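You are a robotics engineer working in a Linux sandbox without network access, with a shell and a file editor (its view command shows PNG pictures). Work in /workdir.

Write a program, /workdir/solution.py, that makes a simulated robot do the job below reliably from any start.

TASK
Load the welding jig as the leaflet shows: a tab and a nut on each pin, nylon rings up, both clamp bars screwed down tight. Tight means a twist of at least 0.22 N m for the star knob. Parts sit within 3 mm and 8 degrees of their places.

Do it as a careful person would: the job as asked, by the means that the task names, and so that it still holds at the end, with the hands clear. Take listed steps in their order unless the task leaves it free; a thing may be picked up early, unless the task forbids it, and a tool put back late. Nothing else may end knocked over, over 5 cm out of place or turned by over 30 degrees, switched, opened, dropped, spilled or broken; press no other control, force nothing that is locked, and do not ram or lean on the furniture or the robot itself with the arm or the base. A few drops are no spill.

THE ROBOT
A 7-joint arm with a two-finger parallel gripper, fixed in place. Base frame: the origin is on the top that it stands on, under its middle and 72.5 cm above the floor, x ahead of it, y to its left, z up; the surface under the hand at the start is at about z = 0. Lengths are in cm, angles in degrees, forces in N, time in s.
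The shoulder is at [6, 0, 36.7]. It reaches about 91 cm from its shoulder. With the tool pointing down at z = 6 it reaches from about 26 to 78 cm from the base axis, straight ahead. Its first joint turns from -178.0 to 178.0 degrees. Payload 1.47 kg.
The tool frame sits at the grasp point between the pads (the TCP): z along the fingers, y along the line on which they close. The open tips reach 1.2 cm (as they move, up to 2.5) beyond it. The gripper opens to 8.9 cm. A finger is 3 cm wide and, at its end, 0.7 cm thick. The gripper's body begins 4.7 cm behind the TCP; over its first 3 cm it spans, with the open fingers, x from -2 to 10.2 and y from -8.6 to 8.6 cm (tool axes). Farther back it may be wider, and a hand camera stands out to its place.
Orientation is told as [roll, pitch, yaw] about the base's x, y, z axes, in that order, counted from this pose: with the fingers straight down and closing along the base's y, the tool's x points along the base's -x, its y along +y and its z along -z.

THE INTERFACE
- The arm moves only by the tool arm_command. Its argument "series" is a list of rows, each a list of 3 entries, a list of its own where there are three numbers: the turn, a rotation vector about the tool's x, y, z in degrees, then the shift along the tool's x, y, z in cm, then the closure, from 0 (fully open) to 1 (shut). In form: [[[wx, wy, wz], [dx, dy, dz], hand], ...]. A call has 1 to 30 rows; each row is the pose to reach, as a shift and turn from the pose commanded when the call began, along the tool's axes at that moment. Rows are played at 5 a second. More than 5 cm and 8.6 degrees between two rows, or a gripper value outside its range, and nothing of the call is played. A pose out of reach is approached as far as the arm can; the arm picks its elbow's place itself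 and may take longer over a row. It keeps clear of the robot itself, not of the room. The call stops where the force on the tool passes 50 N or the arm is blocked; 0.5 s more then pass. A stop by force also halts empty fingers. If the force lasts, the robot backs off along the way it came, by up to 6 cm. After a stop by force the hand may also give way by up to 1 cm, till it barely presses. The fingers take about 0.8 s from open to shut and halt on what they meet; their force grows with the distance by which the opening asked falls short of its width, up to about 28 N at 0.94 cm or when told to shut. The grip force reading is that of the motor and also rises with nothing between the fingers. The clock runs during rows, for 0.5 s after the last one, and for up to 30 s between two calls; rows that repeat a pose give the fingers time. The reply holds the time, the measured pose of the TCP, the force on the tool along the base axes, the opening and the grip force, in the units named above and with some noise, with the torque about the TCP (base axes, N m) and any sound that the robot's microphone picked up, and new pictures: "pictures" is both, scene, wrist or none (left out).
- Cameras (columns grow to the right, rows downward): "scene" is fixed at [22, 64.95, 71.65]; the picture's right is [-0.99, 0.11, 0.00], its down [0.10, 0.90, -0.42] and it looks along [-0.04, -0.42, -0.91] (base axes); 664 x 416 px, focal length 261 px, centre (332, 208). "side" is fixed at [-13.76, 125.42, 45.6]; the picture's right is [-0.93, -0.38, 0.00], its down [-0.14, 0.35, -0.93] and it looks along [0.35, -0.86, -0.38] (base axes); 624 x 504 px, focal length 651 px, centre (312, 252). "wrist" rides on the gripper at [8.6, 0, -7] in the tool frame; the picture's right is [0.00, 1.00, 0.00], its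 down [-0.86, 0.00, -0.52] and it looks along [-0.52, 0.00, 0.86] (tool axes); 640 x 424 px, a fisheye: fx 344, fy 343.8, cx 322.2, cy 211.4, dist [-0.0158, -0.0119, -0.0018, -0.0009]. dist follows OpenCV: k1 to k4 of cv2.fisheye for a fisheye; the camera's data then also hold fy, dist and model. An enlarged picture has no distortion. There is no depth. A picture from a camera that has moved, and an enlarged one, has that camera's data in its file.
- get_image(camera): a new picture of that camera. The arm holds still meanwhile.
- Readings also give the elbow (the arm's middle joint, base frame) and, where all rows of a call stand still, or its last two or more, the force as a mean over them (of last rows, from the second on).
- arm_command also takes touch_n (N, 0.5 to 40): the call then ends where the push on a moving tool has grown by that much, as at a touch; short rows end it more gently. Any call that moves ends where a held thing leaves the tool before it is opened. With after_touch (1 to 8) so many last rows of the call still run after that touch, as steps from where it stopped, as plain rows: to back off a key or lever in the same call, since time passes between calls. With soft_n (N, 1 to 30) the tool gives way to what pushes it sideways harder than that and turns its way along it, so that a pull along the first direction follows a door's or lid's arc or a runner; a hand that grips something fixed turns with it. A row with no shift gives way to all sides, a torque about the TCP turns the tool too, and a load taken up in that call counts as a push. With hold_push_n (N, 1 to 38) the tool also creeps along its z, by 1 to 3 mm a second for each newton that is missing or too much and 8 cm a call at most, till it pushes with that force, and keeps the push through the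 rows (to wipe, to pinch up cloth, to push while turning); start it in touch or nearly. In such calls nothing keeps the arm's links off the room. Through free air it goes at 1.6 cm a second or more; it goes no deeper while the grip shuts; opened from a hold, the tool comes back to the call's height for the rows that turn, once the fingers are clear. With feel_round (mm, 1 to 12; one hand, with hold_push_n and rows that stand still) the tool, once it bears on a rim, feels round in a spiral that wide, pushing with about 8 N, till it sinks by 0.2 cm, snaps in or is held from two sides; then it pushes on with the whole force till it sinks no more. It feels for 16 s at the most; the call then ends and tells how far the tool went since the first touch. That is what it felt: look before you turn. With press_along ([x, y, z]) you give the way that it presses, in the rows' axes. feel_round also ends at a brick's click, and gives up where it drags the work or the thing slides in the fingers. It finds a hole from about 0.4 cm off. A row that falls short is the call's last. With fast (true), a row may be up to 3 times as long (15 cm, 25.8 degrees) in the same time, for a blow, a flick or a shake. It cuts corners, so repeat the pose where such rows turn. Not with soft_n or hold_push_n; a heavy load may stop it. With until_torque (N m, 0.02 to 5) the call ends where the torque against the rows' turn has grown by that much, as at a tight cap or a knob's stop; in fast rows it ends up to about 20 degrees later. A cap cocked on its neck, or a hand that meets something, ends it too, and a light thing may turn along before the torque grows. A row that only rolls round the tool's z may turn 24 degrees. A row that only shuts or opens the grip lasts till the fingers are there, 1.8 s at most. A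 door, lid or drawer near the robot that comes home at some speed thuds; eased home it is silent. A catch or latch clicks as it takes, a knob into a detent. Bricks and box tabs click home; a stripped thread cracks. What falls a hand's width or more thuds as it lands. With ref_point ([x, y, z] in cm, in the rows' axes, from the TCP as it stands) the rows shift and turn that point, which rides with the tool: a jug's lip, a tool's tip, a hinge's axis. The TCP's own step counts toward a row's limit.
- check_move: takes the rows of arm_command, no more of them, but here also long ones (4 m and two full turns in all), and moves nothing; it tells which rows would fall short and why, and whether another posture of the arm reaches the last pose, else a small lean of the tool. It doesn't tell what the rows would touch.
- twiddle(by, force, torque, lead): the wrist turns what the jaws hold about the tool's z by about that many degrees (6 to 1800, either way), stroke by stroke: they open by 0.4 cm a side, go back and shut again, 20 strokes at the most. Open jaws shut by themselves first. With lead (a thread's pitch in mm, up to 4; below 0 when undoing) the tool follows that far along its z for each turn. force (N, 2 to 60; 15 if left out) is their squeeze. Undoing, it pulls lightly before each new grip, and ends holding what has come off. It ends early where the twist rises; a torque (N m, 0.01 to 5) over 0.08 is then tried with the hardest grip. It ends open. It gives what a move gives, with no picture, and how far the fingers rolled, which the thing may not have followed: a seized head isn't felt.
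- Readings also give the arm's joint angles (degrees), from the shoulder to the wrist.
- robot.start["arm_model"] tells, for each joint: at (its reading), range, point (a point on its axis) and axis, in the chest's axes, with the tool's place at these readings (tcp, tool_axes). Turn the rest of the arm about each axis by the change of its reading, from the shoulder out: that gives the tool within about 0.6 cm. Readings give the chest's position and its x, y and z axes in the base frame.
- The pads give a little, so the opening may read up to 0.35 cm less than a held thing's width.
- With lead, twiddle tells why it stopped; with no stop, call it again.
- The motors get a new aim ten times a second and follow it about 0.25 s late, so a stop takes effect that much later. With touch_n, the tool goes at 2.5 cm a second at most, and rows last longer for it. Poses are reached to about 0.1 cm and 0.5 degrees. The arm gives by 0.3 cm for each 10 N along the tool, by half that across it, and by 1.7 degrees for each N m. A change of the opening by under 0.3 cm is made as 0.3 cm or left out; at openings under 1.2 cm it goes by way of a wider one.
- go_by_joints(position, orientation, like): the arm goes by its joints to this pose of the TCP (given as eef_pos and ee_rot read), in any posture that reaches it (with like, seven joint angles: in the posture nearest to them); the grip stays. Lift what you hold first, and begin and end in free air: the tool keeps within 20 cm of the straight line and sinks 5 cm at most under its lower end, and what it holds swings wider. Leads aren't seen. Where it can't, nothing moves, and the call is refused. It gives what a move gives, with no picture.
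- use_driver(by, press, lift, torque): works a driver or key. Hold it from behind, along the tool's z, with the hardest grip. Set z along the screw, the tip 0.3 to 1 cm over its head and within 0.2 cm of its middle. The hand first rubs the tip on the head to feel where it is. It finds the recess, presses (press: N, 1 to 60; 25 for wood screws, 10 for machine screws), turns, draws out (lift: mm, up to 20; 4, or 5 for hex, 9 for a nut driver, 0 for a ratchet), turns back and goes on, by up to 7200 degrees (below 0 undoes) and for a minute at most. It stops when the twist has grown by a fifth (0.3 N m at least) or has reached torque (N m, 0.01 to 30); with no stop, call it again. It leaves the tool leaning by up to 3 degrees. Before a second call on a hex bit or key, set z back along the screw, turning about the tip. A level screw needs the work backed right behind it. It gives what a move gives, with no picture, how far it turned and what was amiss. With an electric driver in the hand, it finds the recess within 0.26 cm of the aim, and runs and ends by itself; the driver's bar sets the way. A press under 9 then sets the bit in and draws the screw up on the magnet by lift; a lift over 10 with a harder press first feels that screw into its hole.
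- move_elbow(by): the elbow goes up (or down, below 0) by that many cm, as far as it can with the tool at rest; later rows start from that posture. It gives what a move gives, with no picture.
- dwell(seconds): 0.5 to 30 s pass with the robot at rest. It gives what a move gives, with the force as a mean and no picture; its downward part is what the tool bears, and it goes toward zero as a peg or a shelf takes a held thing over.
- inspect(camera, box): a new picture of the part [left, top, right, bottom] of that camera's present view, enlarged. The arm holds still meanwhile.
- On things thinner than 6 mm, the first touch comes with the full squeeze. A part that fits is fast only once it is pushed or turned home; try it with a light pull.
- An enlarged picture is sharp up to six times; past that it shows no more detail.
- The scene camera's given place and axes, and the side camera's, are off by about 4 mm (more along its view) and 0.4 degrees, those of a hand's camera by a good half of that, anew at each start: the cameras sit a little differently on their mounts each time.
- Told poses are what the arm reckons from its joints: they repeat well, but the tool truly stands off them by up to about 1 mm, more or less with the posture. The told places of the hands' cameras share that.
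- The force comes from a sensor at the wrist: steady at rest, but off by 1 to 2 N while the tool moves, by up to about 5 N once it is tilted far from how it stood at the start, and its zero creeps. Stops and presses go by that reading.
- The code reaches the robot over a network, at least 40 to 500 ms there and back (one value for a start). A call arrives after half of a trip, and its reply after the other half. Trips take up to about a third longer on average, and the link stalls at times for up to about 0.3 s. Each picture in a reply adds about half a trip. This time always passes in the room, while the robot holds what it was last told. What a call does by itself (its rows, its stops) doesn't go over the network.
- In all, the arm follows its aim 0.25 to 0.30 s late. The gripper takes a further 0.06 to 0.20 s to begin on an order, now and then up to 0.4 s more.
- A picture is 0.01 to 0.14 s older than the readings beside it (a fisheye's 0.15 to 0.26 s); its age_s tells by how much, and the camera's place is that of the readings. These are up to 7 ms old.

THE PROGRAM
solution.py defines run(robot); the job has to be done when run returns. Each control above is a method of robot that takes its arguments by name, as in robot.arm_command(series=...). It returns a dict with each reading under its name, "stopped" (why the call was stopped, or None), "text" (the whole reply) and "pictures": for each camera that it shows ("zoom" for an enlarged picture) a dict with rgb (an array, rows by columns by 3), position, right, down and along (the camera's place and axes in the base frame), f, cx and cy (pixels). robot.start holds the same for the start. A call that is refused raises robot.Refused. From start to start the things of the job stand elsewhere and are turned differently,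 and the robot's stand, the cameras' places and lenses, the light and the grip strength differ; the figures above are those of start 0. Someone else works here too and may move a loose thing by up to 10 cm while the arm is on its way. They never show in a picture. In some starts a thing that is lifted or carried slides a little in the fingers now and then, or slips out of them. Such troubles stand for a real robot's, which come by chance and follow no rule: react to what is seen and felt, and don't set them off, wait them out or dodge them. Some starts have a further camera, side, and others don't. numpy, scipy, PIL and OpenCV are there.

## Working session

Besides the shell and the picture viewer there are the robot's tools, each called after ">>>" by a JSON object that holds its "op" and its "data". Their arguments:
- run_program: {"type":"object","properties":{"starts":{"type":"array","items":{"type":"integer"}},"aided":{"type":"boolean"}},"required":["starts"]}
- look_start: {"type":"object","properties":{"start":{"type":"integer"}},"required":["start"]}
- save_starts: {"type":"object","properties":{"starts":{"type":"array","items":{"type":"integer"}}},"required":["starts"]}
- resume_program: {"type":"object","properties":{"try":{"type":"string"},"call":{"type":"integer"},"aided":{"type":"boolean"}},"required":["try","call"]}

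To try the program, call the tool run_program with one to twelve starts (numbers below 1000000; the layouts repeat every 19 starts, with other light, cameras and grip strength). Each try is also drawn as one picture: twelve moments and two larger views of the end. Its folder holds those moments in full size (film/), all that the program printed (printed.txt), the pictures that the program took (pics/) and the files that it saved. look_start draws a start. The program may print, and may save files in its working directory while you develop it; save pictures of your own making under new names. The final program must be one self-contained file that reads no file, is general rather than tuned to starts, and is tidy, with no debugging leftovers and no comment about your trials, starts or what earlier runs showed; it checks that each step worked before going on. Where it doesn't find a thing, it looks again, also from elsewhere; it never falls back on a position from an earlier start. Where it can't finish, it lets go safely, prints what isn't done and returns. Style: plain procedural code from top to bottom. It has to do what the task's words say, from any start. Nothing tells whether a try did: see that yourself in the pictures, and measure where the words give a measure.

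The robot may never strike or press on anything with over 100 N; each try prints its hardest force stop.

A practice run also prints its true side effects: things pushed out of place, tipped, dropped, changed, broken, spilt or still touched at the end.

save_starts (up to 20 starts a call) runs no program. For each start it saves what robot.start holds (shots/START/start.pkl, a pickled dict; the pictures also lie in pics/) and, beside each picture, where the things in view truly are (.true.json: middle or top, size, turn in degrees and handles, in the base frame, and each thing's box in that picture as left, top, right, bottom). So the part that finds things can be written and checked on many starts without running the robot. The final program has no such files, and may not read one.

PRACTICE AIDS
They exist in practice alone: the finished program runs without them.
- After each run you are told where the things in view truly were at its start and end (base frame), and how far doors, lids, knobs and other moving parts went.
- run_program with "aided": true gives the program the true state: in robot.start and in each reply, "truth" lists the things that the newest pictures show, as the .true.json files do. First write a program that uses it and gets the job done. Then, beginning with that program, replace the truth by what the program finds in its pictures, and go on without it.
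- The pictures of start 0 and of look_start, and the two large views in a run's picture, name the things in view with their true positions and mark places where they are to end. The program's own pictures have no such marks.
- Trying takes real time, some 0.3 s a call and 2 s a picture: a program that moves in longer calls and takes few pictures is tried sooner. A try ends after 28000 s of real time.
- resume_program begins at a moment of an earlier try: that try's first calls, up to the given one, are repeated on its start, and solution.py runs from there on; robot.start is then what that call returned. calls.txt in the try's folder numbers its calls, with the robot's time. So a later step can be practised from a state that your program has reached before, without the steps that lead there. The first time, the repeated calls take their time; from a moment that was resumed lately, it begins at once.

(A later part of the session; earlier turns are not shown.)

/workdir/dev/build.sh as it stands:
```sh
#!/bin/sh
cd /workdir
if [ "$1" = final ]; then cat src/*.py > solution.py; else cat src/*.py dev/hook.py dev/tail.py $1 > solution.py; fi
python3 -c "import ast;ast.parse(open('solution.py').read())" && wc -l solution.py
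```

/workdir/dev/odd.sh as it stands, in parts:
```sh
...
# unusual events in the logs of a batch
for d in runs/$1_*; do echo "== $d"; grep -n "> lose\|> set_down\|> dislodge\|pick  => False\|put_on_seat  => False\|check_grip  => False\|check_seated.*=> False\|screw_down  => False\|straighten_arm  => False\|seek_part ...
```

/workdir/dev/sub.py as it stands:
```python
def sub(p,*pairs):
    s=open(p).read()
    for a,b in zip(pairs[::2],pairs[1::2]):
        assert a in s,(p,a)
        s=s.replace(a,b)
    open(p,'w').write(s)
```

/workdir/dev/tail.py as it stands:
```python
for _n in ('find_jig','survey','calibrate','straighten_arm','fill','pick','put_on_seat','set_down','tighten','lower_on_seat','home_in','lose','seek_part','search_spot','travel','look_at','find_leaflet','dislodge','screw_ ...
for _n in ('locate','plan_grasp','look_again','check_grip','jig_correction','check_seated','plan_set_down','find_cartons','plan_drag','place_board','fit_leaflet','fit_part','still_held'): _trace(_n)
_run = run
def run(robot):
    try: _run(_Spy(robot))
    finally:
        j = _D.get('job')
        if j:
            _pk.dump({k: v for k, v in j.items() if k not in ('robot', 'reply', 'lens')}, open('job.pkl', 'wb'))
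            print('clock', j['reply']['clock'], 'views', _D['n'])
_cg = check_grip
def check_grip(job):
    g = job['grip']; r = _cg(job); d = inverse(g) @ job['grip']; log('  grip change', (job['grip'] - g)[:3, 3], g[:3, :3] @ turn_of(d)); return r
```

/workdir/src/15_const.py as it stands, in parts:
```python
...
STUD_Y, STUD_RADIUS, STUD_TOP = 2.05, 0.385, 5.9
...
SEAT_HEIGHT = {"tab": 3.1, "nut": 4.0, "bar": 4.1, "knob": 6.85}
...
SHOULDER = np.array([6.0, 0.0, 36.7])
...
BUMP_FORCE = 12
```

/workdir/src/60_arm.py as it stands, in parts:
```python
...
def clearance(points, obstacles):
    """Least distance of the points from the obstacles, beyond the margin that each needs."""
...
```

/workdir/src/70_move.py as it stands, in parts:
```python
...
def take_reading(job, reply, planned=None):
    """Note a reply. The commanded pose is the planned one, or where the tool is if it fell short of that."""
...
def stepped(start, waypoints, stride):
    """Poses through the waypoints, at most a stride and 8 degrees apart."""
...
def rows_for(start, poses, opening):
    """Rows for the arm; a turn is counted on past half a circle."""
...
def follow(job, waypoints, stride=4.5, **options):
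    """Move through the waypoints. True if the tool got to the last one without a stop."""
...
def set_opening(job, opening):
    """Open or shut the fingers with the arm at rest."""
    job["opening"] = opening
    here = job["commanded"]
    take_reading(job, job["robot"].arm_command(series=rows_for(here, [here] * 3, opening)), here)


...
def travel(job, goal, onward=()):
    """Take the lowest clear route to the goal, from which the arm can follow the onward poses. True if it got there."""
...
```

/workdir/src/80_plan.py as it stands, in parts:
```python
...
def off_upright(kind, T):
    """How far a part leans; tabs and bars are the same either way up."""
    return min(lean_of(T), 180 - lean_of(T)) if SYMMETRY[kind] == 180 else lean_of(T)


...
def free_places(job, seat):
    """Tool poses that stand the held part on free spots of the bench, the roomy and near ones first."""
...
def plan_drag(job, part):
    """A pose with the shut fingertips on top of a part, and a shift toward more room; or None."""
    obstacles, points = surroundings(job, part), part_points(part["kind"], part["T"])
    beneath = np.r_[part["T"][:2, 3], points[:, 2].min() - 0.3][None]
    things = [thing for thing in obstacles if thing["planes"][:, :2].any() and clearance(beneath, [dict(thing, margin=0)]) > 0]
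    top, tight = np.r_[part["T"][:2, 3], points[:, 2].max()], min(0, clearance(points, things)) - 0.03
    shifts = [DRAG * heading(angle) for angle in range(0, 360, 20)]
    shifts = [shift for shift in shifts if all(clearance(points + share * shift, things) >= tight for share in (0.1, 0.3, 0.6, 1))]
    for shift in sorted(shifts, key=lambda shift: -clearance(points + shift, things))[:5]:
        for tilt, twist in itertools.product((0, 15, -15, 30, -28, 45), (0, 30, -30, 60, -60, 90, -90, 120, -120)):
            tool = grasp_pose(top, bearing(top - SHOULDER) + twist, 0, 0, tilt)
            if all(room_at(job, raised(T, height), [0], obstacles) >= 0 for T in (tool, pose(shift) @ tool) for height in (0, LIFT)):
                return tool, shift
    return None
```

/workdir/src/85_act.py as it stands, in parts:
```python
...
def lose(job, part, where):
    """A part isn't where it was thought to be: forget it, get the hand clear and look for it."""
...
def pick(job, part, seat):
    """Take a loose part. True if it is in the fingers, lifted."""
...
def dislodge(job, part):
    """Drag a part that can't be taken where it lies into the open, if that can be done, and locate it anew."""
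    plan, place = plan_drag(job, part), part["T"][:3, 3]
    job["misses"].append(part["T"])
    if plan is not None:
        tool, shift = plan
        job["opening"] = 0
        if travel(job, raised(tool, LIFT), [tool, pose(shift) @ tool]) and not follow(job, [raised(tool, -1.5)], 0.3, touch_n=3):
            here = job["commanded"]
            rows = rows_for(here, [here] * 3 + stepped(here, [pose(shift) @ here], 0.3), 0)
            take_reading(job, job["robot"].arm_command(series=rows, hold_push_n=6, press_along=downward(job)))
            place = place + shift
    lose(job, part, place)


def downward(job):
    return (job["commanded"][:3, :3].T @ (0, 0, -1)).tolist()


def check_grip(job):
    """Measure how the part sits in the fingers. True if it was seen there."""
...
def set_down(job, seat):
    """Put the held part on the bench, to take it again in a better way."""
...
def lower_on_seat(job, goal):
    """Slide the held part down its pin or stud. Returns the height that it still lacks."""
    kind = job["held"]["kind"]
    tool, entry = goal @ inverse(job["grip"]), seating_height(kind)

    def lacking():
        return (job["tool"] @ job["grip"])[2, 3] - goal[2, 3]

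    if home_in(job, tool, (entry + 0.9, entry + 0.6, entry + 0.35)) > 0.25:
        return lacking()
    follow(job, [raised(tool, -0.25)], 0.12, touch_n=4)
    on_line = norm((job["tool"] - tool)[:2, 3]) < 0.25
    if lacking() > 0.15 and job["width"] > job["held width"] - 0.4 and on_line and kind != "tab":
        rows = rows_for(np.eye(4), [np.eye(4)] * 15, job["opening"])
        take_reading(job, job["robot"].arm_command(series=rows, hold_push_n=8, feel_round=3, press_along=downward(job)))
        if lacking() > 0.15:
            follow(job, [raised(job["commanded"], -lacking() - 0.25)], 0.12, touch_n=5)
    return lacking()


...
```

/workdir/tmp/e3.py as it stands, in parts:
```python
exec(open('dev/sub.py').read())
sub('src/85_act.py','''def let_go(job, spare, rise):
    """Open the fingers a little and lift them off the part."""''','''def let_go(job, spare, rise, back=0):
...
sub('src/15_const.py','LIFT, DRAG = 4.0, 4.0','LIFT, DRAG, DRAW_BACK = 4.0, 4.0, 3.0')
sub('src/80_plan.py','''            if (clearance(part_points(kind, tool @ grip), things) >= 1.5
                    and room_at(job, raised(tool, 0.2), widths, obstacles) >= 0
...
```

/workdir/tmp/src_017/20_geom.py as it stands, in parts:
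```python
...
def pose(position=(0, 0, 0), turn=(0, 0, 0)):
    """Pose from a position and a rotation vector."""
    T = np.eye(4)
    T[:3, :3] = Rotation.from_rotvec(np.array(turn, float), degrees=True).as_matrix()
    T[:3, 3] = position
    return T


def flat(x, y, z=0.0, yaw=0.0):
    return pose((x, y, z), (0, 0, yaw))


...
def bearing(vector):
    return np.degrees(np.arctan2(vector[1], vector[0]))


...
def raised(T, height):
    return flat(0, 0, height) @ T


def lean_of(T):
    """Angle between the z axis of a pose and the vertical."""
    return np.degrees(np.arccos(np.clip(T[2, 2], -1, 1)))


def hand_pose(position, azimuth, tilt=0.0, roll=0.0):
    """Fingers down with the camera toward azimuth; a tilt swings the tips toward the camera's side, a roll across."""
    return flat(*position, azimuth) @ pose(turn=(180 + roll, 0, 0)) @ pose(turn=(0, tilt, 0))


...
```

```bash
cd /workdir && cat > tmp/e4.py <<'E'
exec(open('dev/sub.py').read())
sub('src/80_plan.py','''    top, tight = np.r_[part["T"][:2, 3], points[:, 2].max()], min(0, clearance(points, things)) - 0.03
''','''    top, tight = points[points[:, 2] > points[:, 2].max() - 0.05].mean(0), min(0, clearance(points, things)) - 0.03
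''')
sub('src/85_act.py','''            here = job["commanded"]
            rows = rows_for(here, [here] * 3 + stepped(here, [pose(shift) @ here], 0.3), 0)
            take_reading(job, job["robot"].arm_command(series=rows, hold_push_n=6, press_along=downward(job)))
            place = place + shift
''','''            pressed = raised(job["commanded"], -0.2)
            follow(job, [pressed], 0.1)
            follow(job, [pose(shift) @ pressed], 0.25, touch_n=BUMP_FORCE)
            place = place + (job["tool"] - pressed)[:3, 3]
''','''def downward(job):
    return (job["commanded"][:3, :3].T @ (0, 0, -1)).tolist()


''','','''        take_reading(job, job["robot"].arm_command(series=rows, hold_push_n=8, feel_round=3, press_along=downward(job)))
''','''        downward = (-job["commanded"][2, :3]).tolist()
        take_reading(job, job["robot"].arm_command(series=rows, hold_push_n=8, feel_round=3, press_along=downward))
''')
E
python3 tmp/e4.py; for s in 25 26 28 29 32 33; do grep -h "> pick <\(nut\|knob\)\|plan_set_down\|> fill nut\|> fill knob" runs/020_start$s/log.txt | sed -E 's/^ *//; s/> pick <(.)[a-z]* \[[-0-9.]+ [-0-9.]+ ([-0-9.]+) \| az [-0-9.]+ lean ([0-9]+).*/\1\2:\3/; s/- plan_set_down.*=> .*lean ([0-9]+).*/sd\1/; s/> fill.*/|/' | tr '\n' ' '; echo; done
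cat > tmp/x.py <<'E'
def fill(job,kind,seat):
    for k,roll,tilt in (('bar',80,0),('bar',-80,0),('knob',60,0),('nut',0,0)):
        seat=job['jig']@flat(*((-4.5,0) if k=='nut' else (-8.5,STUD_Y)),SEAT_HEIGHT[k],0)
        part=[p for p in job['parts'] if p['kind']==k][0]
        if k=='nut':
            b=part['T'][:3,3].copy(); dislodge(job,part); print('drag',b,job['parts'][-1]['T'][:3,3]); continue
        if not pick(job,part,seat): print('no pick'); continue
        T=next(free_places(job,seat)); p=(T@job['grip'])[:3,3]
        tool=hand_pose((p[0],p[1],8.0),bearing(p-SHOULDER),tilt,roll)
        if not travel(job,tool): tool=hand_pose((p[0],p[1],9.5),bearing(p-SHOULDER),tilt,roll); print(travel(job,tool))
        where=(job['tool']@job['grip'])[:3,3]; set_opening(job,7); lose(job,part,where)
        for i in range(4):
            part=job['parts'][-1]; print(k,part['T'][:3,3],round(lean_of(part['T'])))
            if off_upright(k,part['T'])<10: break
            if k=='knob' and i==0: dislodge(job,part); continue
            if pick(job,part,seat): set_down(job,seat)
    return None
E
dev/build.sh tmp/x.py
```

```text
| n0.60:0 n2.51:91 n0.60:0 | n0.60:0 | n0.60:0 n2.20:0 | n2.51:91 n2.51:91 n2.20:0 n2.20:0 n2.20:0 n2.20:0 sd45 sd45 sd45 sd45 sd45 sd45 sd45 sd45 sd45 sd45 sd45 sd45 sd45 sd45 sd45 sd45 sd45 sd45 sd45 sd45 sd45 sd45 sd45 
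| n0.60:0 sd10 n0.60:0 | n0.60:0 n0.82:90 sd60 n0.60:0 | n0.60:0 n4.22:90 sd60 n0.82:90 n0.60:0 | n0.82:90 n0.82:90 n0.82:90 sd60 n0.60:0 | k1.35:0 k1.32:0 sd60 k1.62:90 sd60 k1.44:59 sd60 k1.35:0 | k1.35:0 k6.06:0 
| n0.60:0 n0.60:0 n0.60:0 | n0.60:0 | n0.60:0 n2.20:0 | n0.60:0 n0.60:0 sd60 n0.60:0 sd60 n0.60:0 sd45 sd45 sd45 sd45 sd45 sd45 sd45 sd45 sd45 sd45 sd45 sd45 sd45 sd45 sd45 sd45 sd45 sd45 sd45 sd45 sd45 sd45 
sd32 | n0.60:0 | n0.60:0 n2.20:0 n0.60:0 | n0.60:0 | n2.20:0 n2.20:0 n2.20:0 n2.20:0 n2.20:0 n2.20:0 n2.20:0 n2.20:0 sd60 n0.82:90 sd60 n0.60:0 | k1.35:0 k1.35:0 | k1.44:59 k1.44:59 k1.44:59 k1.44:59 k1.44:59 k1.44:59 k1.46:58 k1.46:58 k1.46:58 
sd24 | n0.60:0 n0.82:90 sd40 n0.60:0 | n0.60:0 | n0.60:0 n4.00:0 sd60 n0.83:92 sd60 n0.60:0 | n0.60:0 n0.60:0 n0.60:0 sd45 sd45 sd45 sd45 sd45 sd45 sd45 sd45 sd45 sd45 sd45 sd45 sd45 sd45 sd45 sd45 sd45 sd45 sd45 sd45 sd45 sd45 sd45 
| n0.60:0 n0.60:0 | n0.60:0 n4.28:0 | n0.60:0 | n0.60:0 n0.82:90 n0.82:90 n0.82:90 n0.60:0 sd50 n0.82:90 sd60 n0.60:0 | k1.35:0 k1.32:0 sd60 k1.75:93 k1.42:60 | k1.35:0 k1.43:60 
1821 solution.py
```

>>> {"op": "run_program", "data": {"starts": [0,14], "aided": true}}

```text
start 0: the program ran to its end; ended at 1544 s after 593 calls; force stops 0; side effects: none; picture: runs/021_start0/film.png
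truly, at the start (base frame, cm): strap tab middle [12.2, 75.1, 2.3], turned 17.0 degrees; nylon insert nut middle [22.5, -3.3, 0.6], turned -80.0 degrees; strap tab middle [21.1, 77.5, 2.3], turned 12.0 degrees; nylon insert nut middle [31.1, 9.6, 0.6], turned 166.0 degrees; strap tab middle [14.3, 67.4, 2.3], turned 14.0 degrees; nylon insert nut middle [34.2, 49.8, 0.6], turned 24.0 degrees; strap tab middle [23.2, 69.8, 2.3], turned 18.0 degrees; nylon insert nut middle [11.3, 29.7, 0.6], turned -108.0 degrees; clamp bar middle [11.3, 47.1, 0.7], turned -163.0 degrees; clamp bar middle [19.8, 18.7, 0.7], turned 160.0 degrees; star knob middle [31.4, 18.2, 1.4], turned 40.0 degrees; star knob middle [34.5, 30.6, 1.4], turned -124.0 degrees
truly, at the end (base frame, cm): 
bar [-0.71 50.24  0.7 ] 0
bar [15.47 37.11  0.7 ] 0
knob [ 9.33 44.81  1.32] 180
knob [ 8.34 48.8   1.32] 180
knob [ 8.3  48.76  1.32] 180
knob [ 8.43 18.2   1.5 ] 54
drag [11.43 29.6   0.6 ] [ 8.94 29.91  0.6 ]
Not done: the tab at -12.5 cm along the jig isn't in place.
clock 1544.0 views 148

start 14: the program ran to its end; ended at 604 s after 273 calls; force stops 0; side effects: none; picture: runs/021_start14/film.png
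truly, at the start (base frame, cm): strap tab middle [5.4, 23.8, 2.3], turned 89.0 degrees; nylon insert nut middle [71.6, 19.0, 0.6], turned -4.0 degrees; strap tab middle [5.9, 33.0, 2.3], turned 84.0 degrees; nylon insert nut middle [29.6, 13.9, 0.6], turned 108.0 degrees; strap tab middle [13.4, 23.4, 2.3], turned 86.0 degrees; nylon insert nut middle [41.5, 35.7, 0.6], turned -39.0 degrees; strap tab middle [13.9, 32.6, 2.3], turned 90.0 degrees; nylon insert nut middle [80.3, 28.1, 0.6], turned -38.0 degrees; clamp bar middle [60.7, 30.9, 0.7], turned 4.0 degrees; clamp bar middle [74.5, 11.9, 0.7], turned -148.0 degrees; star knob middle [47.8, 35.9, 1.4], turned -19.0 degrees; star knob middle [54.2, 36.2, 1.4], turned 49.0 degrees
truly, at the end (base frame, cm): strap tab middle [5.4, 23.8, 2.3], turned 89.0 degrees; nylon insert nut middle [71.6, 19.0, 0.6], turned -4.0 degrees; strap tab middle [5.9, 33.0, 2.3], turned 84.0 degrees; nylon insert nut middle [29.0, 10.4, 0.6], turned 108.0 degrees; strap tab middle [13.4, 23.4, 2.3], turned 86.0 degrees; nylon insert nut middle [41.5, 35.7, 0.6], turned -39.0 degrees; strap tab middle [13.9, 32.6, 2.3], turned 90.0 degrees; nylon insert nut middle [80.3, 28.1, 0.6], turned -38.0 degrees; clamp bar middle [36.2, 35.4, 0.7], turned 51.0 degrees; clamp bar middle [51.2, 11.1, 0.7], turned -165.0 degrees; star knob middle [25.5, 39.8, 1.4], turned 90.0 degrees; star knob middle [57.6, 55.9, 1.6], turned 115.0 degrees; parts board middle [9.6, 28.2, 1.0], turned -3.0 degrees; leaflet middle [36.3, 54.8, 13.3], turned -9.0 degrees
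bar [55.37 40.95  0.9 ] 90
bar [36.34 35.43  0.7 ] 0
bar [64.09  5.53  0.9 ] 90
bar [51.29 11.16  0.7 ] 0
knob [25.63 39.86  1.34] 0
drag [29.77 13.96  0.6 ] [29.14 10.44  0.6 ]
Not done: the tab at -12.5 cm along the jig isn't in place.
clock 604.0 views 73
```

```bash
cd /workdir; ls; ls runs | tail -20; wc -l src/*; cat dev/build.sh
```

```text
dev
lst.py
pics
runs
sheet.py
shots
solution.py
src
start0
tmp
017_start21
017_start22
017_start23
018_start24
018_start25
018_start26
018_start27
018_start28
018_start29
018_start30
018_start31
019_start0
020_start25
020_start26
020_start28
020_start29
020_start32
020_start33
021_start0
021_start14
   14 src/10_head.py
   46 src/15_const.py
  105 src/20_geom.py
  167 src/30_shapes.py
  131 src/40_fit.py
  161 src/50_find.py
  126 src/60_arm.py
  231 src/70_move.py
   69 src/75_jig.py
  162 src/78_survey.py
  194 src/80_plan.py
  282 src/85_act.py
   40 src/90_run.py
 1728 total
#!/bin/sh
cd /workdir
if [ "$1" = final ]; then cat src/*.py > solution.py; else cat src/*.py dev/hook.py dev/tail.py $1 > solution.py; fi
python3 -c "import ast;ast.parse(open('solution.py').read())" && wc -l solution.py
```

```bash
cd /workdir; cat src/10_head.py src/15_const.py src/20_geom.py src/30_shapes.py src/40_fit.py
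```

```text
"""Load the welding jig: four tabs, four nuts, two clamp bars, two star knobs.

Lengths are in cm and angles in degrees. A pose is a 4 x 4 matrix in the base
frame. Things are found in pictures of the hand camera, and are located by
fitting the edges of their shapes.
"""
import functools
import itertools

import cv2
import numpy as np
from scipy import ndimage
from scipy.spatial.transform import Rotation

# The jig, in its own frame: x along the row of pins, y toward the fence, z up from the bench.
PINS = (-12.5, -4.5, 4.5, 12.5)
STUDS = (-8.5, 8.5)
STUD_Y, STUD_RADIUS, STUD_TOP = 2.05, 0.385, 5.9
PIN_RADIUS, PIN_TOP = 0.385, 5.0
PAD, PAD_TOP = (1.38, 2.87), 2.8
PLATE, PLATE_TOP = (16.9, -5.45, 5.9), 1.6
FENCE, FENCE_TOP = (15.0, 3.0, 4.17), 3.7
SCREW = (0.48, 1.73)

LEAFLET_SLOPE = 60.0
CARTON_TOP = 10.0
RISER_TOP, BOARD_TOP = 2.0, 0.8
SYMMETRY = {"tab": 180, "nut": 60, "bar": 180, "knob": 60}
HALF_SIZE = {"tab": (2.9, 2.0, 0.3), "nut": (0.95, 0.82, 0.6), "bar": (5.5, 0.9, 0.7), "knob": (1.8, 1.8, 1.35)}
NEEDED = {"tab": 4, "bar": 2, "knob": 2, "nut": 4}
SEAT_HEIGHT = {"tab": 3.1, "nut": 4.0, "bar": 4.1, "knob": 6.85}
FENCE_GAP = {"tab": 0.06, "nut": 0, "bar": 0.02, "knob": 0}
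KNOB_TRAVEL, THREAD_PITCH_MM, TIGHTENING_TORQUE = 0.7, 1.25, 0.4
STAR_HEIGHT, HUB_HEIGHT, HUB_WIDTH = 0.8, -1.0, 1.77
DEPTHS = {"tab": (0.6, 0.18), "nut": (0.45, 0.2), "bar": (0.25, -0.12), "knob": (1.0, 0.5, 0.3)}
LEANS = {"tab": ((0, 15, -15, 30, -30, 50, -50), (0, 15, -15, 30, -30, 50, -50, 70, -70, 90)),
         "bar": ((0, 8, -8, 16, -16, 25, -25), (0, 30, 60, 90, 120, 150))}
TILTS = (0, 10, -10, 20, -20, 30, -28, -35, -40, 40, 50, 58)
SKEWS = {"tab": (0,), "nut": (0, 15, -15), "bar": (0, 15, -15, 28, -28), "knob": (0,)}
ROLLS = {"tab": (0,), "nut": (0, 8, -8), "bar": (0, 12, -12, 20, -20, 30, -30), "knob": (0, 12, -12, 20, -20)}
OFFSETS = {"tab": (0, 0.8, -0.8, 1.5, -1.5, 2.4, -2.4), "nut": (0, 0.7, -0.7), "bar": (0, 1, -1, 2.5, -2.5, 4, -4), "knob": (0, 0.7, -0.7)}
SET_DOWN_TURNS = [(tilt, 0) for tilt in range(-40, 61, 2)] + [(0, 45), (0, -45)]
REGRASP_COST, HOPELESS_COST = 35, 600
GOOD_FIT, CLOSE_FIT, FAIR_FIT, FAINT_FIT = 0.5, 0.45, 0.4, 0.2
LIFT, DRAG, DRAW_BACK = 4.0, 4.0, 3.0
FISHEYE_RIM = 335
SAFE_HEIGHT = 33.0

# The robot.
SHOULDER = np.array([6.0, 0.0, 36.7])
WRIST_LENGTH = 24.7
FOREARM_RADIUS = 6.5
EASY_FOLD = 166
JOINT_RESERVE = np.array([6, 3, 5, 0.5, 8, 5, 12])
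TOOL_DOWN = np.diag([-1.0, 1.0, -1.0])
FULL_OPENING = 8.92
TRAVEL_MARGIN, NEAREST_LOOK = 1.0, 17.5
BUMP_FORCE = 12


# ---------------------------------------------------------------- geometry

def pose(position=(0, 0, 0), turn=(0, 0, 0)):
    """Pose from a position and a rotation vector."""
    T = np.eye(4)
    T[:3, :3] = Rotation.from_rotvec(np.array(turn, float), degrees=True).as_matrix()
    T[:3, 3] = position
    return T


def flat(x, y, z=0.0, yaw=0.0):
    return pose((x, y, z), (0, 0, yaw))


def inverse(T):
    return np.linalg.inv(T)


def apply(T, points):
    return np.asarray(points, float) @ T[:3, :3].T + T[:3, 3]


def turn_of(T):
    return Rotation.from_matrix(T[:3, :3]).as_rotvec(degrees=True)


def bearing(vector):
    return np.degrees(np.arctan2(vector[1], vector[0]))


def heading(angle):
    return np.array([np.cos(np.radians(angle)), np.sin(np.radians(angle)), 0.0])


def wrap(angle):
    return (angle + 180) % 360 - 180


def norm(vector):
    return np.linalg.norm(vector, axis=-1)


def unit(vector):
    return vector / (norm(vector)[..., None] + 1e-12)


def raised(T, height):
    return flat(0, 0, height) @ T


def lean_of(T):
    """Angle between the z axis of a pose and the vertical."""
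    return np.degrees(np.arccos(np.clip(T[2, 2], -1, 1)))


def hand_pose(position, azimuth, tilt=0.0, roll=0.0):
    """Fingers down with the camera toward azimuth; a tilt swings the tips toward the camera's side, a roll across."""
    return flat(*position, azimuth) @ pose(turn=(180 + roll, 0, 0)) @ pose(turn=(0, tilt, 0))


# ---------------------------------------------------------------- cameras

def make_view(picture):
    """A picture with its camera: pose T (x right, y down, z along) and lens."""
    T = np.eye(4)
    axes = np.column_stack([picture["right"], picture["down"], picture["along"]])
    T[:3, :3] = Rotation.from_matrix(axes).as_matrix()
    T[:3, 3] = picture["position"]
    return {"rgb": picture["rgb"], "T": T, "told": T, "blocks": [],
            "f": np.array([picture["f"], picture.get("fy", picture["f"])]),
            "centre": np.array([picture["cx"], picture["cy"]]) - 0.5,
            "dist": picture["dist"] if picture.get("model") == "fisheye" else None}


def project(view, points):
    local = (np.asarray(points, float) - view["T"][:3, 3]) @ view["T"][:3, :3]
    xy, z = local[..., :2], local[..., 2:]
    if view["dist"] is None:
        return view["centre"] + view["f"] * xy / np.maximum(z, 1e-3)
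    radius = norm(xy)[..., None] + 1e-9
    angle = np.minimum(np.arctan2(radius, z), 1.35)
    angle = angle * (1 + sum(k * angle ** (2 * i + 2) for i, k in enumerate(view["dist"])))
    return view["centre"] + view["f"] * xy * angle / radius


def in_picture(view, pixels, margin=3):
    height, width = view["rgb"].shape[:2]
    inside = ((pixels >= margin) & (pixels <= np.array([width, height]) - 1 - margin)).all(-1)
    if view["dist"] is not None:
        inside &= norm(pixels - view["centre"]) < FISHEYE_RIM
    return inside


def sample(image, pixels):
    """Values of an image at an array of pixel positions."""
    rows = np.asarray(pixels, np.float32).reshape(-1, 2)
    padded = np.resize(rows, (-(-len(rows) // 512), 512, 2))
    values = cv2.remap(image, padded, None, cv2.INTER_LINEAR, borderMode=cv2.BORDER_REPLICATE)
    return values.reshape(-1, *image.shape[2:])[:len(rows)].reshape(*pixels.shape[:-1], *image.shape[2:])


def pixels_per_cm(view, point):
    return view["f"][0] / norm(point - view["T"][:3, 3])


# ---------------------------------------------------------------- shapes
# A shape holds edge points with their tangents, upright round rods (x, y, radius,
# bottom, top), whose outline depends on the view, and convex solids that hide things.

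def polygon(radius, corners, x=0.0, y=0.0):
    angles = np.radians(np.arange(corners) * 360 / corners)
    return np.column_stack([x + radius * np.cos(angles), y + radius * np.sin(angles)])


def rectangle(x0, x1, y0, y1):
    return np.array([(x0, y0), (x1, y0), (x1, y1), (x0, y1)], float)


def hull_of(points):
    """The convex outline round points, seen from above."""
    return cv2.convexHull(np.array(points, np.float32)[:, :2].copy())[:, 0].astype(float)


def solid(outline, bottom, top):
    """Planes (normal, offset) of an upright convex prism."""
    along = unit(np.roll(outline, -1, 0) - outline)
    normals = np.column_stack([along[:, 1], -along[:, 0]])
    walls = np.column_stack([normals, np.zeros(len(outline)), (normals * outline).sum(1)])
    return np.vstack([walls, (0, 0, 1, top), (0, 0, -1, -bottom)])


def moved_solid(T, planes):
    normals = planes[:, :3] @ T[:3, :3].T
    return np.column_stack([normals, planes[:, 3] + normals @ T[:3, 3]])


def line(start, end, step):
    start, end = np.array(start, float), np.array(end, float)
    count = max(1, round(norm(end - start) / step))
    points = start + (np.arange(count)[:, None] + 0.5) / count * (end - start)
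    return np.hstack([points, np.tile(unit(end - start), (count, 1))])


def loop(outline, z, step):
    return np.vstack([line((*a, z), (*b, z), step) for a, b in zip(outline, np.roll(outline, -1, 0))])


def circle(radius, z, count, x=0.0, y=0.0):
    return loop(polygon(radius / np.cos(np.pi / count), count, x, y), z, np.inf)


def prism_edges(outline, bottom, top, step):
    uprights = [line((*corner, bottom), (*corner, top), step) for corner in outline]
    return np.vstack([loop(outline, bottom, step), loop(outline, top, step)] + uprights)


def make_shape(edges, solids, rods=()):
    return {"edges": np.vstack(edges), "solids": list(solids), "rods": list(rods)}


def jig_shape():
    plate = rectangle(-PLATE[0], PLATE[0], PLATE[1], PLATE[2])
    fence = rectangle(-FENCE[0], FENCE[0], FENCE[1], FENCE[2])
    edges = [loop(plate, PLATE_TOP, 0.5), line((-FENCE[0], FENCE[2], FENCE_TOP), (FENCE[0], FENCE[2], FENCE_TOP), 1.0)]
    solids = [solid(plate, 0, PLATE_TOP), solid(fence, PLATE_TOP, FENCE_TOP)]
    rods = []
    for x in (1 - PLATE[0], PLATE[0] - 1):
        edges += [circle(SCREW[0], SCREW[1], 12, x, y) for y in (PLATE[1] + 1, PLATE[2] - 1)]
    for x in PINS:
        pad = rectangle(x - PAD[0], x + PAD[0], -PAD[1], PAD[1])
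        edges.append(prism_edges(pad, PLATE_TOP, PAD_TOP, 0.35))
        solids += [solid(pad, PLATE_TOP, PAD_TOP), solid(polygon(PIN_RADIUS, 8, x), PAD_TOP, PIN_TOP)]
        rods.append((x, 0, PIN_RADIUS, PAD_TOP + 0.8, PIN_TOP - 0.5))
    for x in STUDS:
        solids.append(solid(polygon(STUD_RADIUS, 8, x, STUD_Y), PLATE_TOP, STUD_TOP))
        rods.append((x, STUD_Y, STUD_RADIUS, PLATE_TOP + 0.3, STUD_TOP - 0.3))
    return make_shape(edges, solids, rods)


def jig_outline():
    """All edges of the jig, closely spaced, also those that are too faint to fit."""
    boxes = [(rectangle(-PLATE[0], PLATE[0], PLATE[1], PLATE[2]), 0, PLATE_TOP),
             (rectangle(-FENCE[0], FENCE[0], FENCE[1], FENCE[2]), PLATE_TOP, FENCE_TOP)]
    boxes += [(rectangle(x - PAD[0], x + PAD[0], -PAD[1], PAD[1]), PLATE_TOP, PAD_TOP) for x in PINS]
    tips = [circle(PIN_RADIUS, PIN_TOP - 0.2, 16, x) for x in PINS] + [circle(STUD_RADIUS, STUD_TOP, 16, x, STUD_Y) for x in STUDS]
    return make_shape([JIG["edges"]] + tips + [prism_edges(*box, 0.1) for box in boxes], JIG["solids"], JIG["rods"])


def tab_shape():
    outline = rectangle(-2.9, 2.9, -2.0, 2.0)
    edges = [prism_edges(outline, -0.3, 0.3, 0.2), circle(0.6, 0.3, 24), circle(0.6, -0.3, 24)]
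    return make_shape(edges, [solid(outline, -0.3, 0.3)])


def nut_shape():
    """Corners along x, the nylon ring on top."""
    hexagon = polygon(0.95, 6)
    edges = [prism_edges(hexagon, -0.51, 0.085, 0.12), circle(0.745, 0.6, 36), circle(0.575, 0.6, 36),
             circle(0.445, 0.52, 16), circle(0.45, -0.6, 24)]
    solids = [solid(hexagon, -0.51, 0.085), solid(polygon(0.745, 18), 0, 0.52)]
    return make_shape(edges, solids, [(0, 0, 0.745, 0.35, 0.6)])


def bar_shape():
    outline = rectangle(-5.5, 5.5, -0.9, 0.9)
    edges = [prism_edges(outline, -0.7, 0.7, 0.2), circle(0.47, 0.7, 28), circle(0.47, -0.7, 28)]
    return make_shape(edges, [solid(outline, -0.7, 0.7)])


def knob_shape():
    """A star with six lobes on a round hub."""
    star = polygon(1, 72) * (1.66 + 0.14 * np.cos(np.radians(np.arange(72) * 30))[:, None])
    edges = [loop(star, 0.28, np.inf), loop(0.98 * star, 1.315, np.inf), circle(0.885, -1.335, 24)]
    solids = [solid(polygon(1.8, 6), 0.28, 1.315), solid(polygon(0.885, 12), -1.35, 0.3)]
    lobes = [(x, y, 0.47, 0.3, 1.25) for x, y in polygon(1.33, 6)]
    return make_shape(edges, solids, lobes + [(0, 0, 0.885, -1.35, 0.05)])


def leaflet_shape():
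    """The sloping sheet with its printed frames; the origin is the middle of its foot."""
    lines = [(-21, 0, 21, 0), (-21, 30.4, 21, 30.4), (-21, 0, -21, 30.4), (21, 0, 21, 30.4),
             (-20, 0.9, 20, 0.9), (-20, 14.1, 20, 14.1), (-20, 27.3, 20, 27.3), (-10.1, 1, -10.1, 27),
             (0, 14, 0, 27), (10.1, 14, 10.1, 27), (5.05, 1, 5.05, 14), (-20.2, 1, -20.2, 27), (20.2, 1, 20.2, 27)]
    up = np.array([0, np.cos(np.radians(LEAFLET_SLOPE)), np.sin(np.radians(LEAFLET_SLOPE))])
    edges = [line((x0, 0, 0) + h0 * up, (x1, 0, 0) + h1 * up, 1.0) for x0, h0, x1, h1 in lines]
    return make_shape(edges, [np.vstack([solid(rectangle(-21, 21, 0, 19.5), 0, 26.5), (0, -up[2], up[1], 0)])])


def board_shape():
    """The board with a riser under each tab; x runs along the tabs."""
    boxes = [(rectangle(-8.8, 8.8, -7.5, 7.5), 0, BOARD_TOP)]
    boxes += [(rectangle(x - 2.4, x + 2.4, y - 1.2, y + 1.2), BOARD_TOP, RISER_TOP) for x in (-4.6, 4.6) for y in (-4, 4)]
    return make_shape([prism_edges(*box, 0.1) for box in boxes], [solid(*box) for box in boxes])


def finger_reach(width):
    """How far the fingertips stand beyond the TCP at this opening."""
    return -3.0 + np.sqrt(5.5 ** 2 - (width / 2 - 0.9) ** 2)


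def finger_solids(tool, width):
    """The fingers and their links, drawn generously, as things that hide the view."""
    tip, inner = finger_reach(width), width / 2 - 0.02
    pieces = [(1.7, inner, inner + 0.9, tip - 5.5, tip + 0.2), (1.5, inner + 0.3, inner + 1.6, tip - 5.5, tip - 1.0),
              (1.8, inner + 0.1, inner + 3.0, tip - 7.0, tip - 3.4), (1.4, inner + 0.1, inner + 6.0, tip - 9.0, tip - 4.6)]
    return [moved_solid(tool, solid(rectangle(-half, half, *sorted((side * near, side * far))), back, front))
            for half, near, far, back, front in pieces for side in (-1, 1)]


def hidden(points, eye, solids, slack=0.04):
    """Which points lie behind one of the solids, seen from the eye."""
    rays = eye - points
    result = np.zeros(len(points), bool)
    for planes in solids:
        rate = rays @ planes[:, :3].T + 1e-12
        meet = (planes[:, 3] - slack - points @ planes[:, :3].T) / rate
        result |= np.where(rate < 0, meet, 0).max(1).clip(0) < np.where(rate > 0, meet, 1).min(1).clip(None, 1)
    return result


JIG = jig_shape()
JIG_OUTLINE = jig_outline()
LEAFLET = leaflet_shape()
BOARD = board_shape()
SHAPES = {"tab": tab_shape(), "nut": nut_shape(), "bar": bar_shape(), "knob": knob_shape()}
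RESTS = {"tab": [pose((0, 0, 0.3))],
         "nut": [pose((0, 0, 0.6)), pose((0, 0, 0.6), (180, 0, 0)), pose((0, 0, 0.82), (90, 0, 0))],
         "bar": [pose((0, 0, 0.7)), pose((0, 0, 0.9), (90, 0, 0))],
         "knob": [pose((0, 0, 1.35)), pose((0, 0, 1.35), (180, 0, 0)), pose((0, 0, 1.8), (90, 0, 0)),
                  pose((0, 0, 1.45), (60, 0, 0))]}


# ---------------------------------------------------------------- fitting shapes to pictures

def facing_edges(shape, T, eye):
    """The edge points (with tangents, in the shape's frame) that a shape at this pose turns to the eye."""
    eye = apply(inverse(T), eye)
    edges = [shape["edges"]]
    for x, y, radius, bottom, top in shape["rods"]:
        toward = eye[:2] - (x, y)
        spread = np.degrees(np.arccos(min(1.0, radius / (norm(toward) + 1e-9))))
        for side in (-spread, spread):
            foot = (x, y) + radius * heading(bearing(toward) + side)[:2]
            edges.append(line((*foot, bottom), (*foot, top), 0.2))
    edges = np.vstack(edges)
    return edges[~hidden(edges[:, :3], eye, shape["solids"])]


def seen_edges(view, shape, T):
    """The edge points that the view should show."""
    edges = facing_edges(shape, T, view["T"][:3, 3])
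    points = apply(T, edges[:, :3])
    return edges[in_picture(view, project(view, points)) & ~hidden(points, view["T"][:3, 3], view["blocks"])]


def outline_in(view, edges, T):
    """Pixel positions and pixel normals of edge points."""
    pixels = project(view, apply(T, edges[:, :3]))
    along = unit(project(view, apply(T, edges[:, :3] + 0.01 * edges[:, 3:])) - pixels)
    return pixels, np.column_stack([-along[:, 1], along[:, 0]])


def edge_field(view, blur=0.0):
    """Per pixel, how clear an edge is there (0 to 1), as a vector at twice the angle of its normal."""
    if "gradient" not in view:
        image = cv2.GaussianBlur(np.sqrt(view["rgb"].astype(np.float32) + 6), (0, 0), 1.2)
        gx, gy = cv2.Sobel(image, -1, 1, 0) / 8, cv2.Sobel(image, -1, 0, 1) / 8
        view["gradient"] = np.dstack([(gx * gx - gy * gy).sum(2), 2 * (gx * gy).sum(2)])
        power = (gx * gx + gy * gy).sum(2)
        grain = np.median(power[view.get("valid", ...)])
        view["field"] = view["gradient"] / (power + max(6 * grain, 0.003))[..., None]
    return cv2.GaussianBlur(view["field"], (0, 0), blur) if blur else view["field"]


def doubled(normals):
    return np.stack([normals[..., 0] ** 2 - normals[..., 1] ** 2, 2 * normals[..., 0] * normals[..., 1]], -1)


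def match_edges(view, shape, T, reach):
    """For each visible edge point: the picture's edge within reach pixels across it, and how clear it is."""
    edges = seen_edges(view, shape, T)
    if len(edges) < 8:
        return edges[:0], np.zeros((0, 2)), np.zeros((0, 2)), np.zeros(0)
    pixels, normals = outline_in(view, edges, T)
    steps = np.arange(-np.ceil(reach) - 1, np.ceil(reach) + 2)
    across = pixels[:, None] + steps[:, None] * normals[:, None]
    clear = (sample(edge_field(view), across) * doubled(normals)[:, None]).sum(2)
    power = np.sqrt((sample(view["gradient"], across) * doubled(normals)[:, None]).sum(2).clip(0))
    peak = (power[:, 1:-1] >= power[:, :-2]) & (power[:, 1:-1] > power[:, 2:])
    worth = peak * clear[:, 1:-1] * power[:, 1:-1] ** 0.3 * np.exp(-(steps[1:-1] / reach) ** 2)
    row, best = np.arange(len(edges)), worth.argmax(1) + 1
    before, at, after = power[row, best - 1], power[row, best], power[row, best + 1]
    offset = steps[best] + np.clip(0.5 * (before - after) / (before - 2 * at + after - 1e-9), -0.5, 0.5)
    return edges, pixels + offset[:, None] * normals, normals, clear[row, best].clip(0) * (worth.max(1) > 0)


def solve(misses, weights, values, spread, scale):
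    """Robust least squares of misses(values), with values held near zero by their spread."""
    free = np.flatnonzero(spread)
    base = misses(values)
    slope = np.column_stack([(misses(values + 1e-3 * np.eye(len(values))[i]) - base) / 1e-3 for i in free])
    stiffness = 1 / np.asarray(spread, float)[free] ** 2
    step = np.zeros(len(free))
    for _ in range(5):
        trust = weights / (1 + ((base + slope @ step) / scale) ** 2) ** 2 / 4
        step = np.linalg.solve(slope.T @ (trust[:, None] * slope) + np.diag(stiffness),
                               -slope.T @ (trust * base) - stiffness * values[free])
    values = values.copy()
    values[free] += step
    return values


def nudged(T, values, axes):
    """The pose shifted along and turned about the given axes, at its own origin."""
    result = pose(turn=axes @ values[3:]) @ T
    result[:3, 3] = T[:3, 3] + axes @ values[:3]
    return result


def edge_misses(matches, T):
    """By how many pixels each matched edge point of a shape at this pose misses its edge in the picture."""
    return np.concatenate([((project(view, apply(T, edges[:, :3])) - found) * normals).sum(1)
                           for view, edges, found, normals, _ in matches])


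def fit(views, shape, start, spread, reach, axes=np.eye(3)):
    """Refine a pose that is right to about reach cm. Returns it with the share of edges that agree."""
    scale = np.mean([pixels_per_cm(view, start[:3, 3]) for view in views])
    values = np.zeros(6)
    for share in (1, 0.7, 0.5, 0.35, 0.25, 0.15, 0.1):
        pixels = max(3.0, share * reach * scale)
        matches = [(view, *match_edges(view, shape, nudged(start, values, axes), pixels)) for view in views]
        clear = np.concatenate([match[4] for match in matches])
        if not len(clear):
            return start, 0.0
        values = solve(lambda v: edge_misses(matches, nudged(start, v, axes)), clear, values, spread, 0.7 * pixels)
    T = nudged(start, values, axes)
    close = np.exp(-(edge_misses(matches, T) / max(1.5, 0.05 * scale)) ** 2)
    return T, float((clear * close).sum() / max(len(clear), 40 * len(views)))


def search(view, shape, starts, shifts, blur, keep=3):
    """The best few of the poses that come from shifting each start by each shift (blur in cm)."""
    field = edge_field(view, max(1.0, blur * pixels_per_cm(view, starts[0][:3, 3])))
    ranked = []
    for T in starts:
        edges = seen_edges(view, shape, T)
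        if len(edges) < 8:
            continue
        edges = edges[::-(-len(edges) // 150)]
        normals = outline_in(view, edges, T)[1]
        pixels = project(view, apply(T, edges[:, :3]) + shifts[:, None])
        score = ((sample(field, pixels) * doubled(normals)).sum(2) * in_picture(view, pixels)).mean(1)
        ranked.append((score.max(), pose(shifts[score.argmax()]) @ T))
    return [T for _, T in sorted(ranked, key=lambda entry: -entry[0])[:keep]]


def grid(first, second, extent, step):
    """Shifts on a square grid spanned by two directions."""
    ticks = np.arange(-round(extent / step), round(extent / step) + 1) * step
    return (ticks[:, None, None] * np.asarray(first) + ticks[:, None] * np.asarray(second)).reshape(-1, 3)
```

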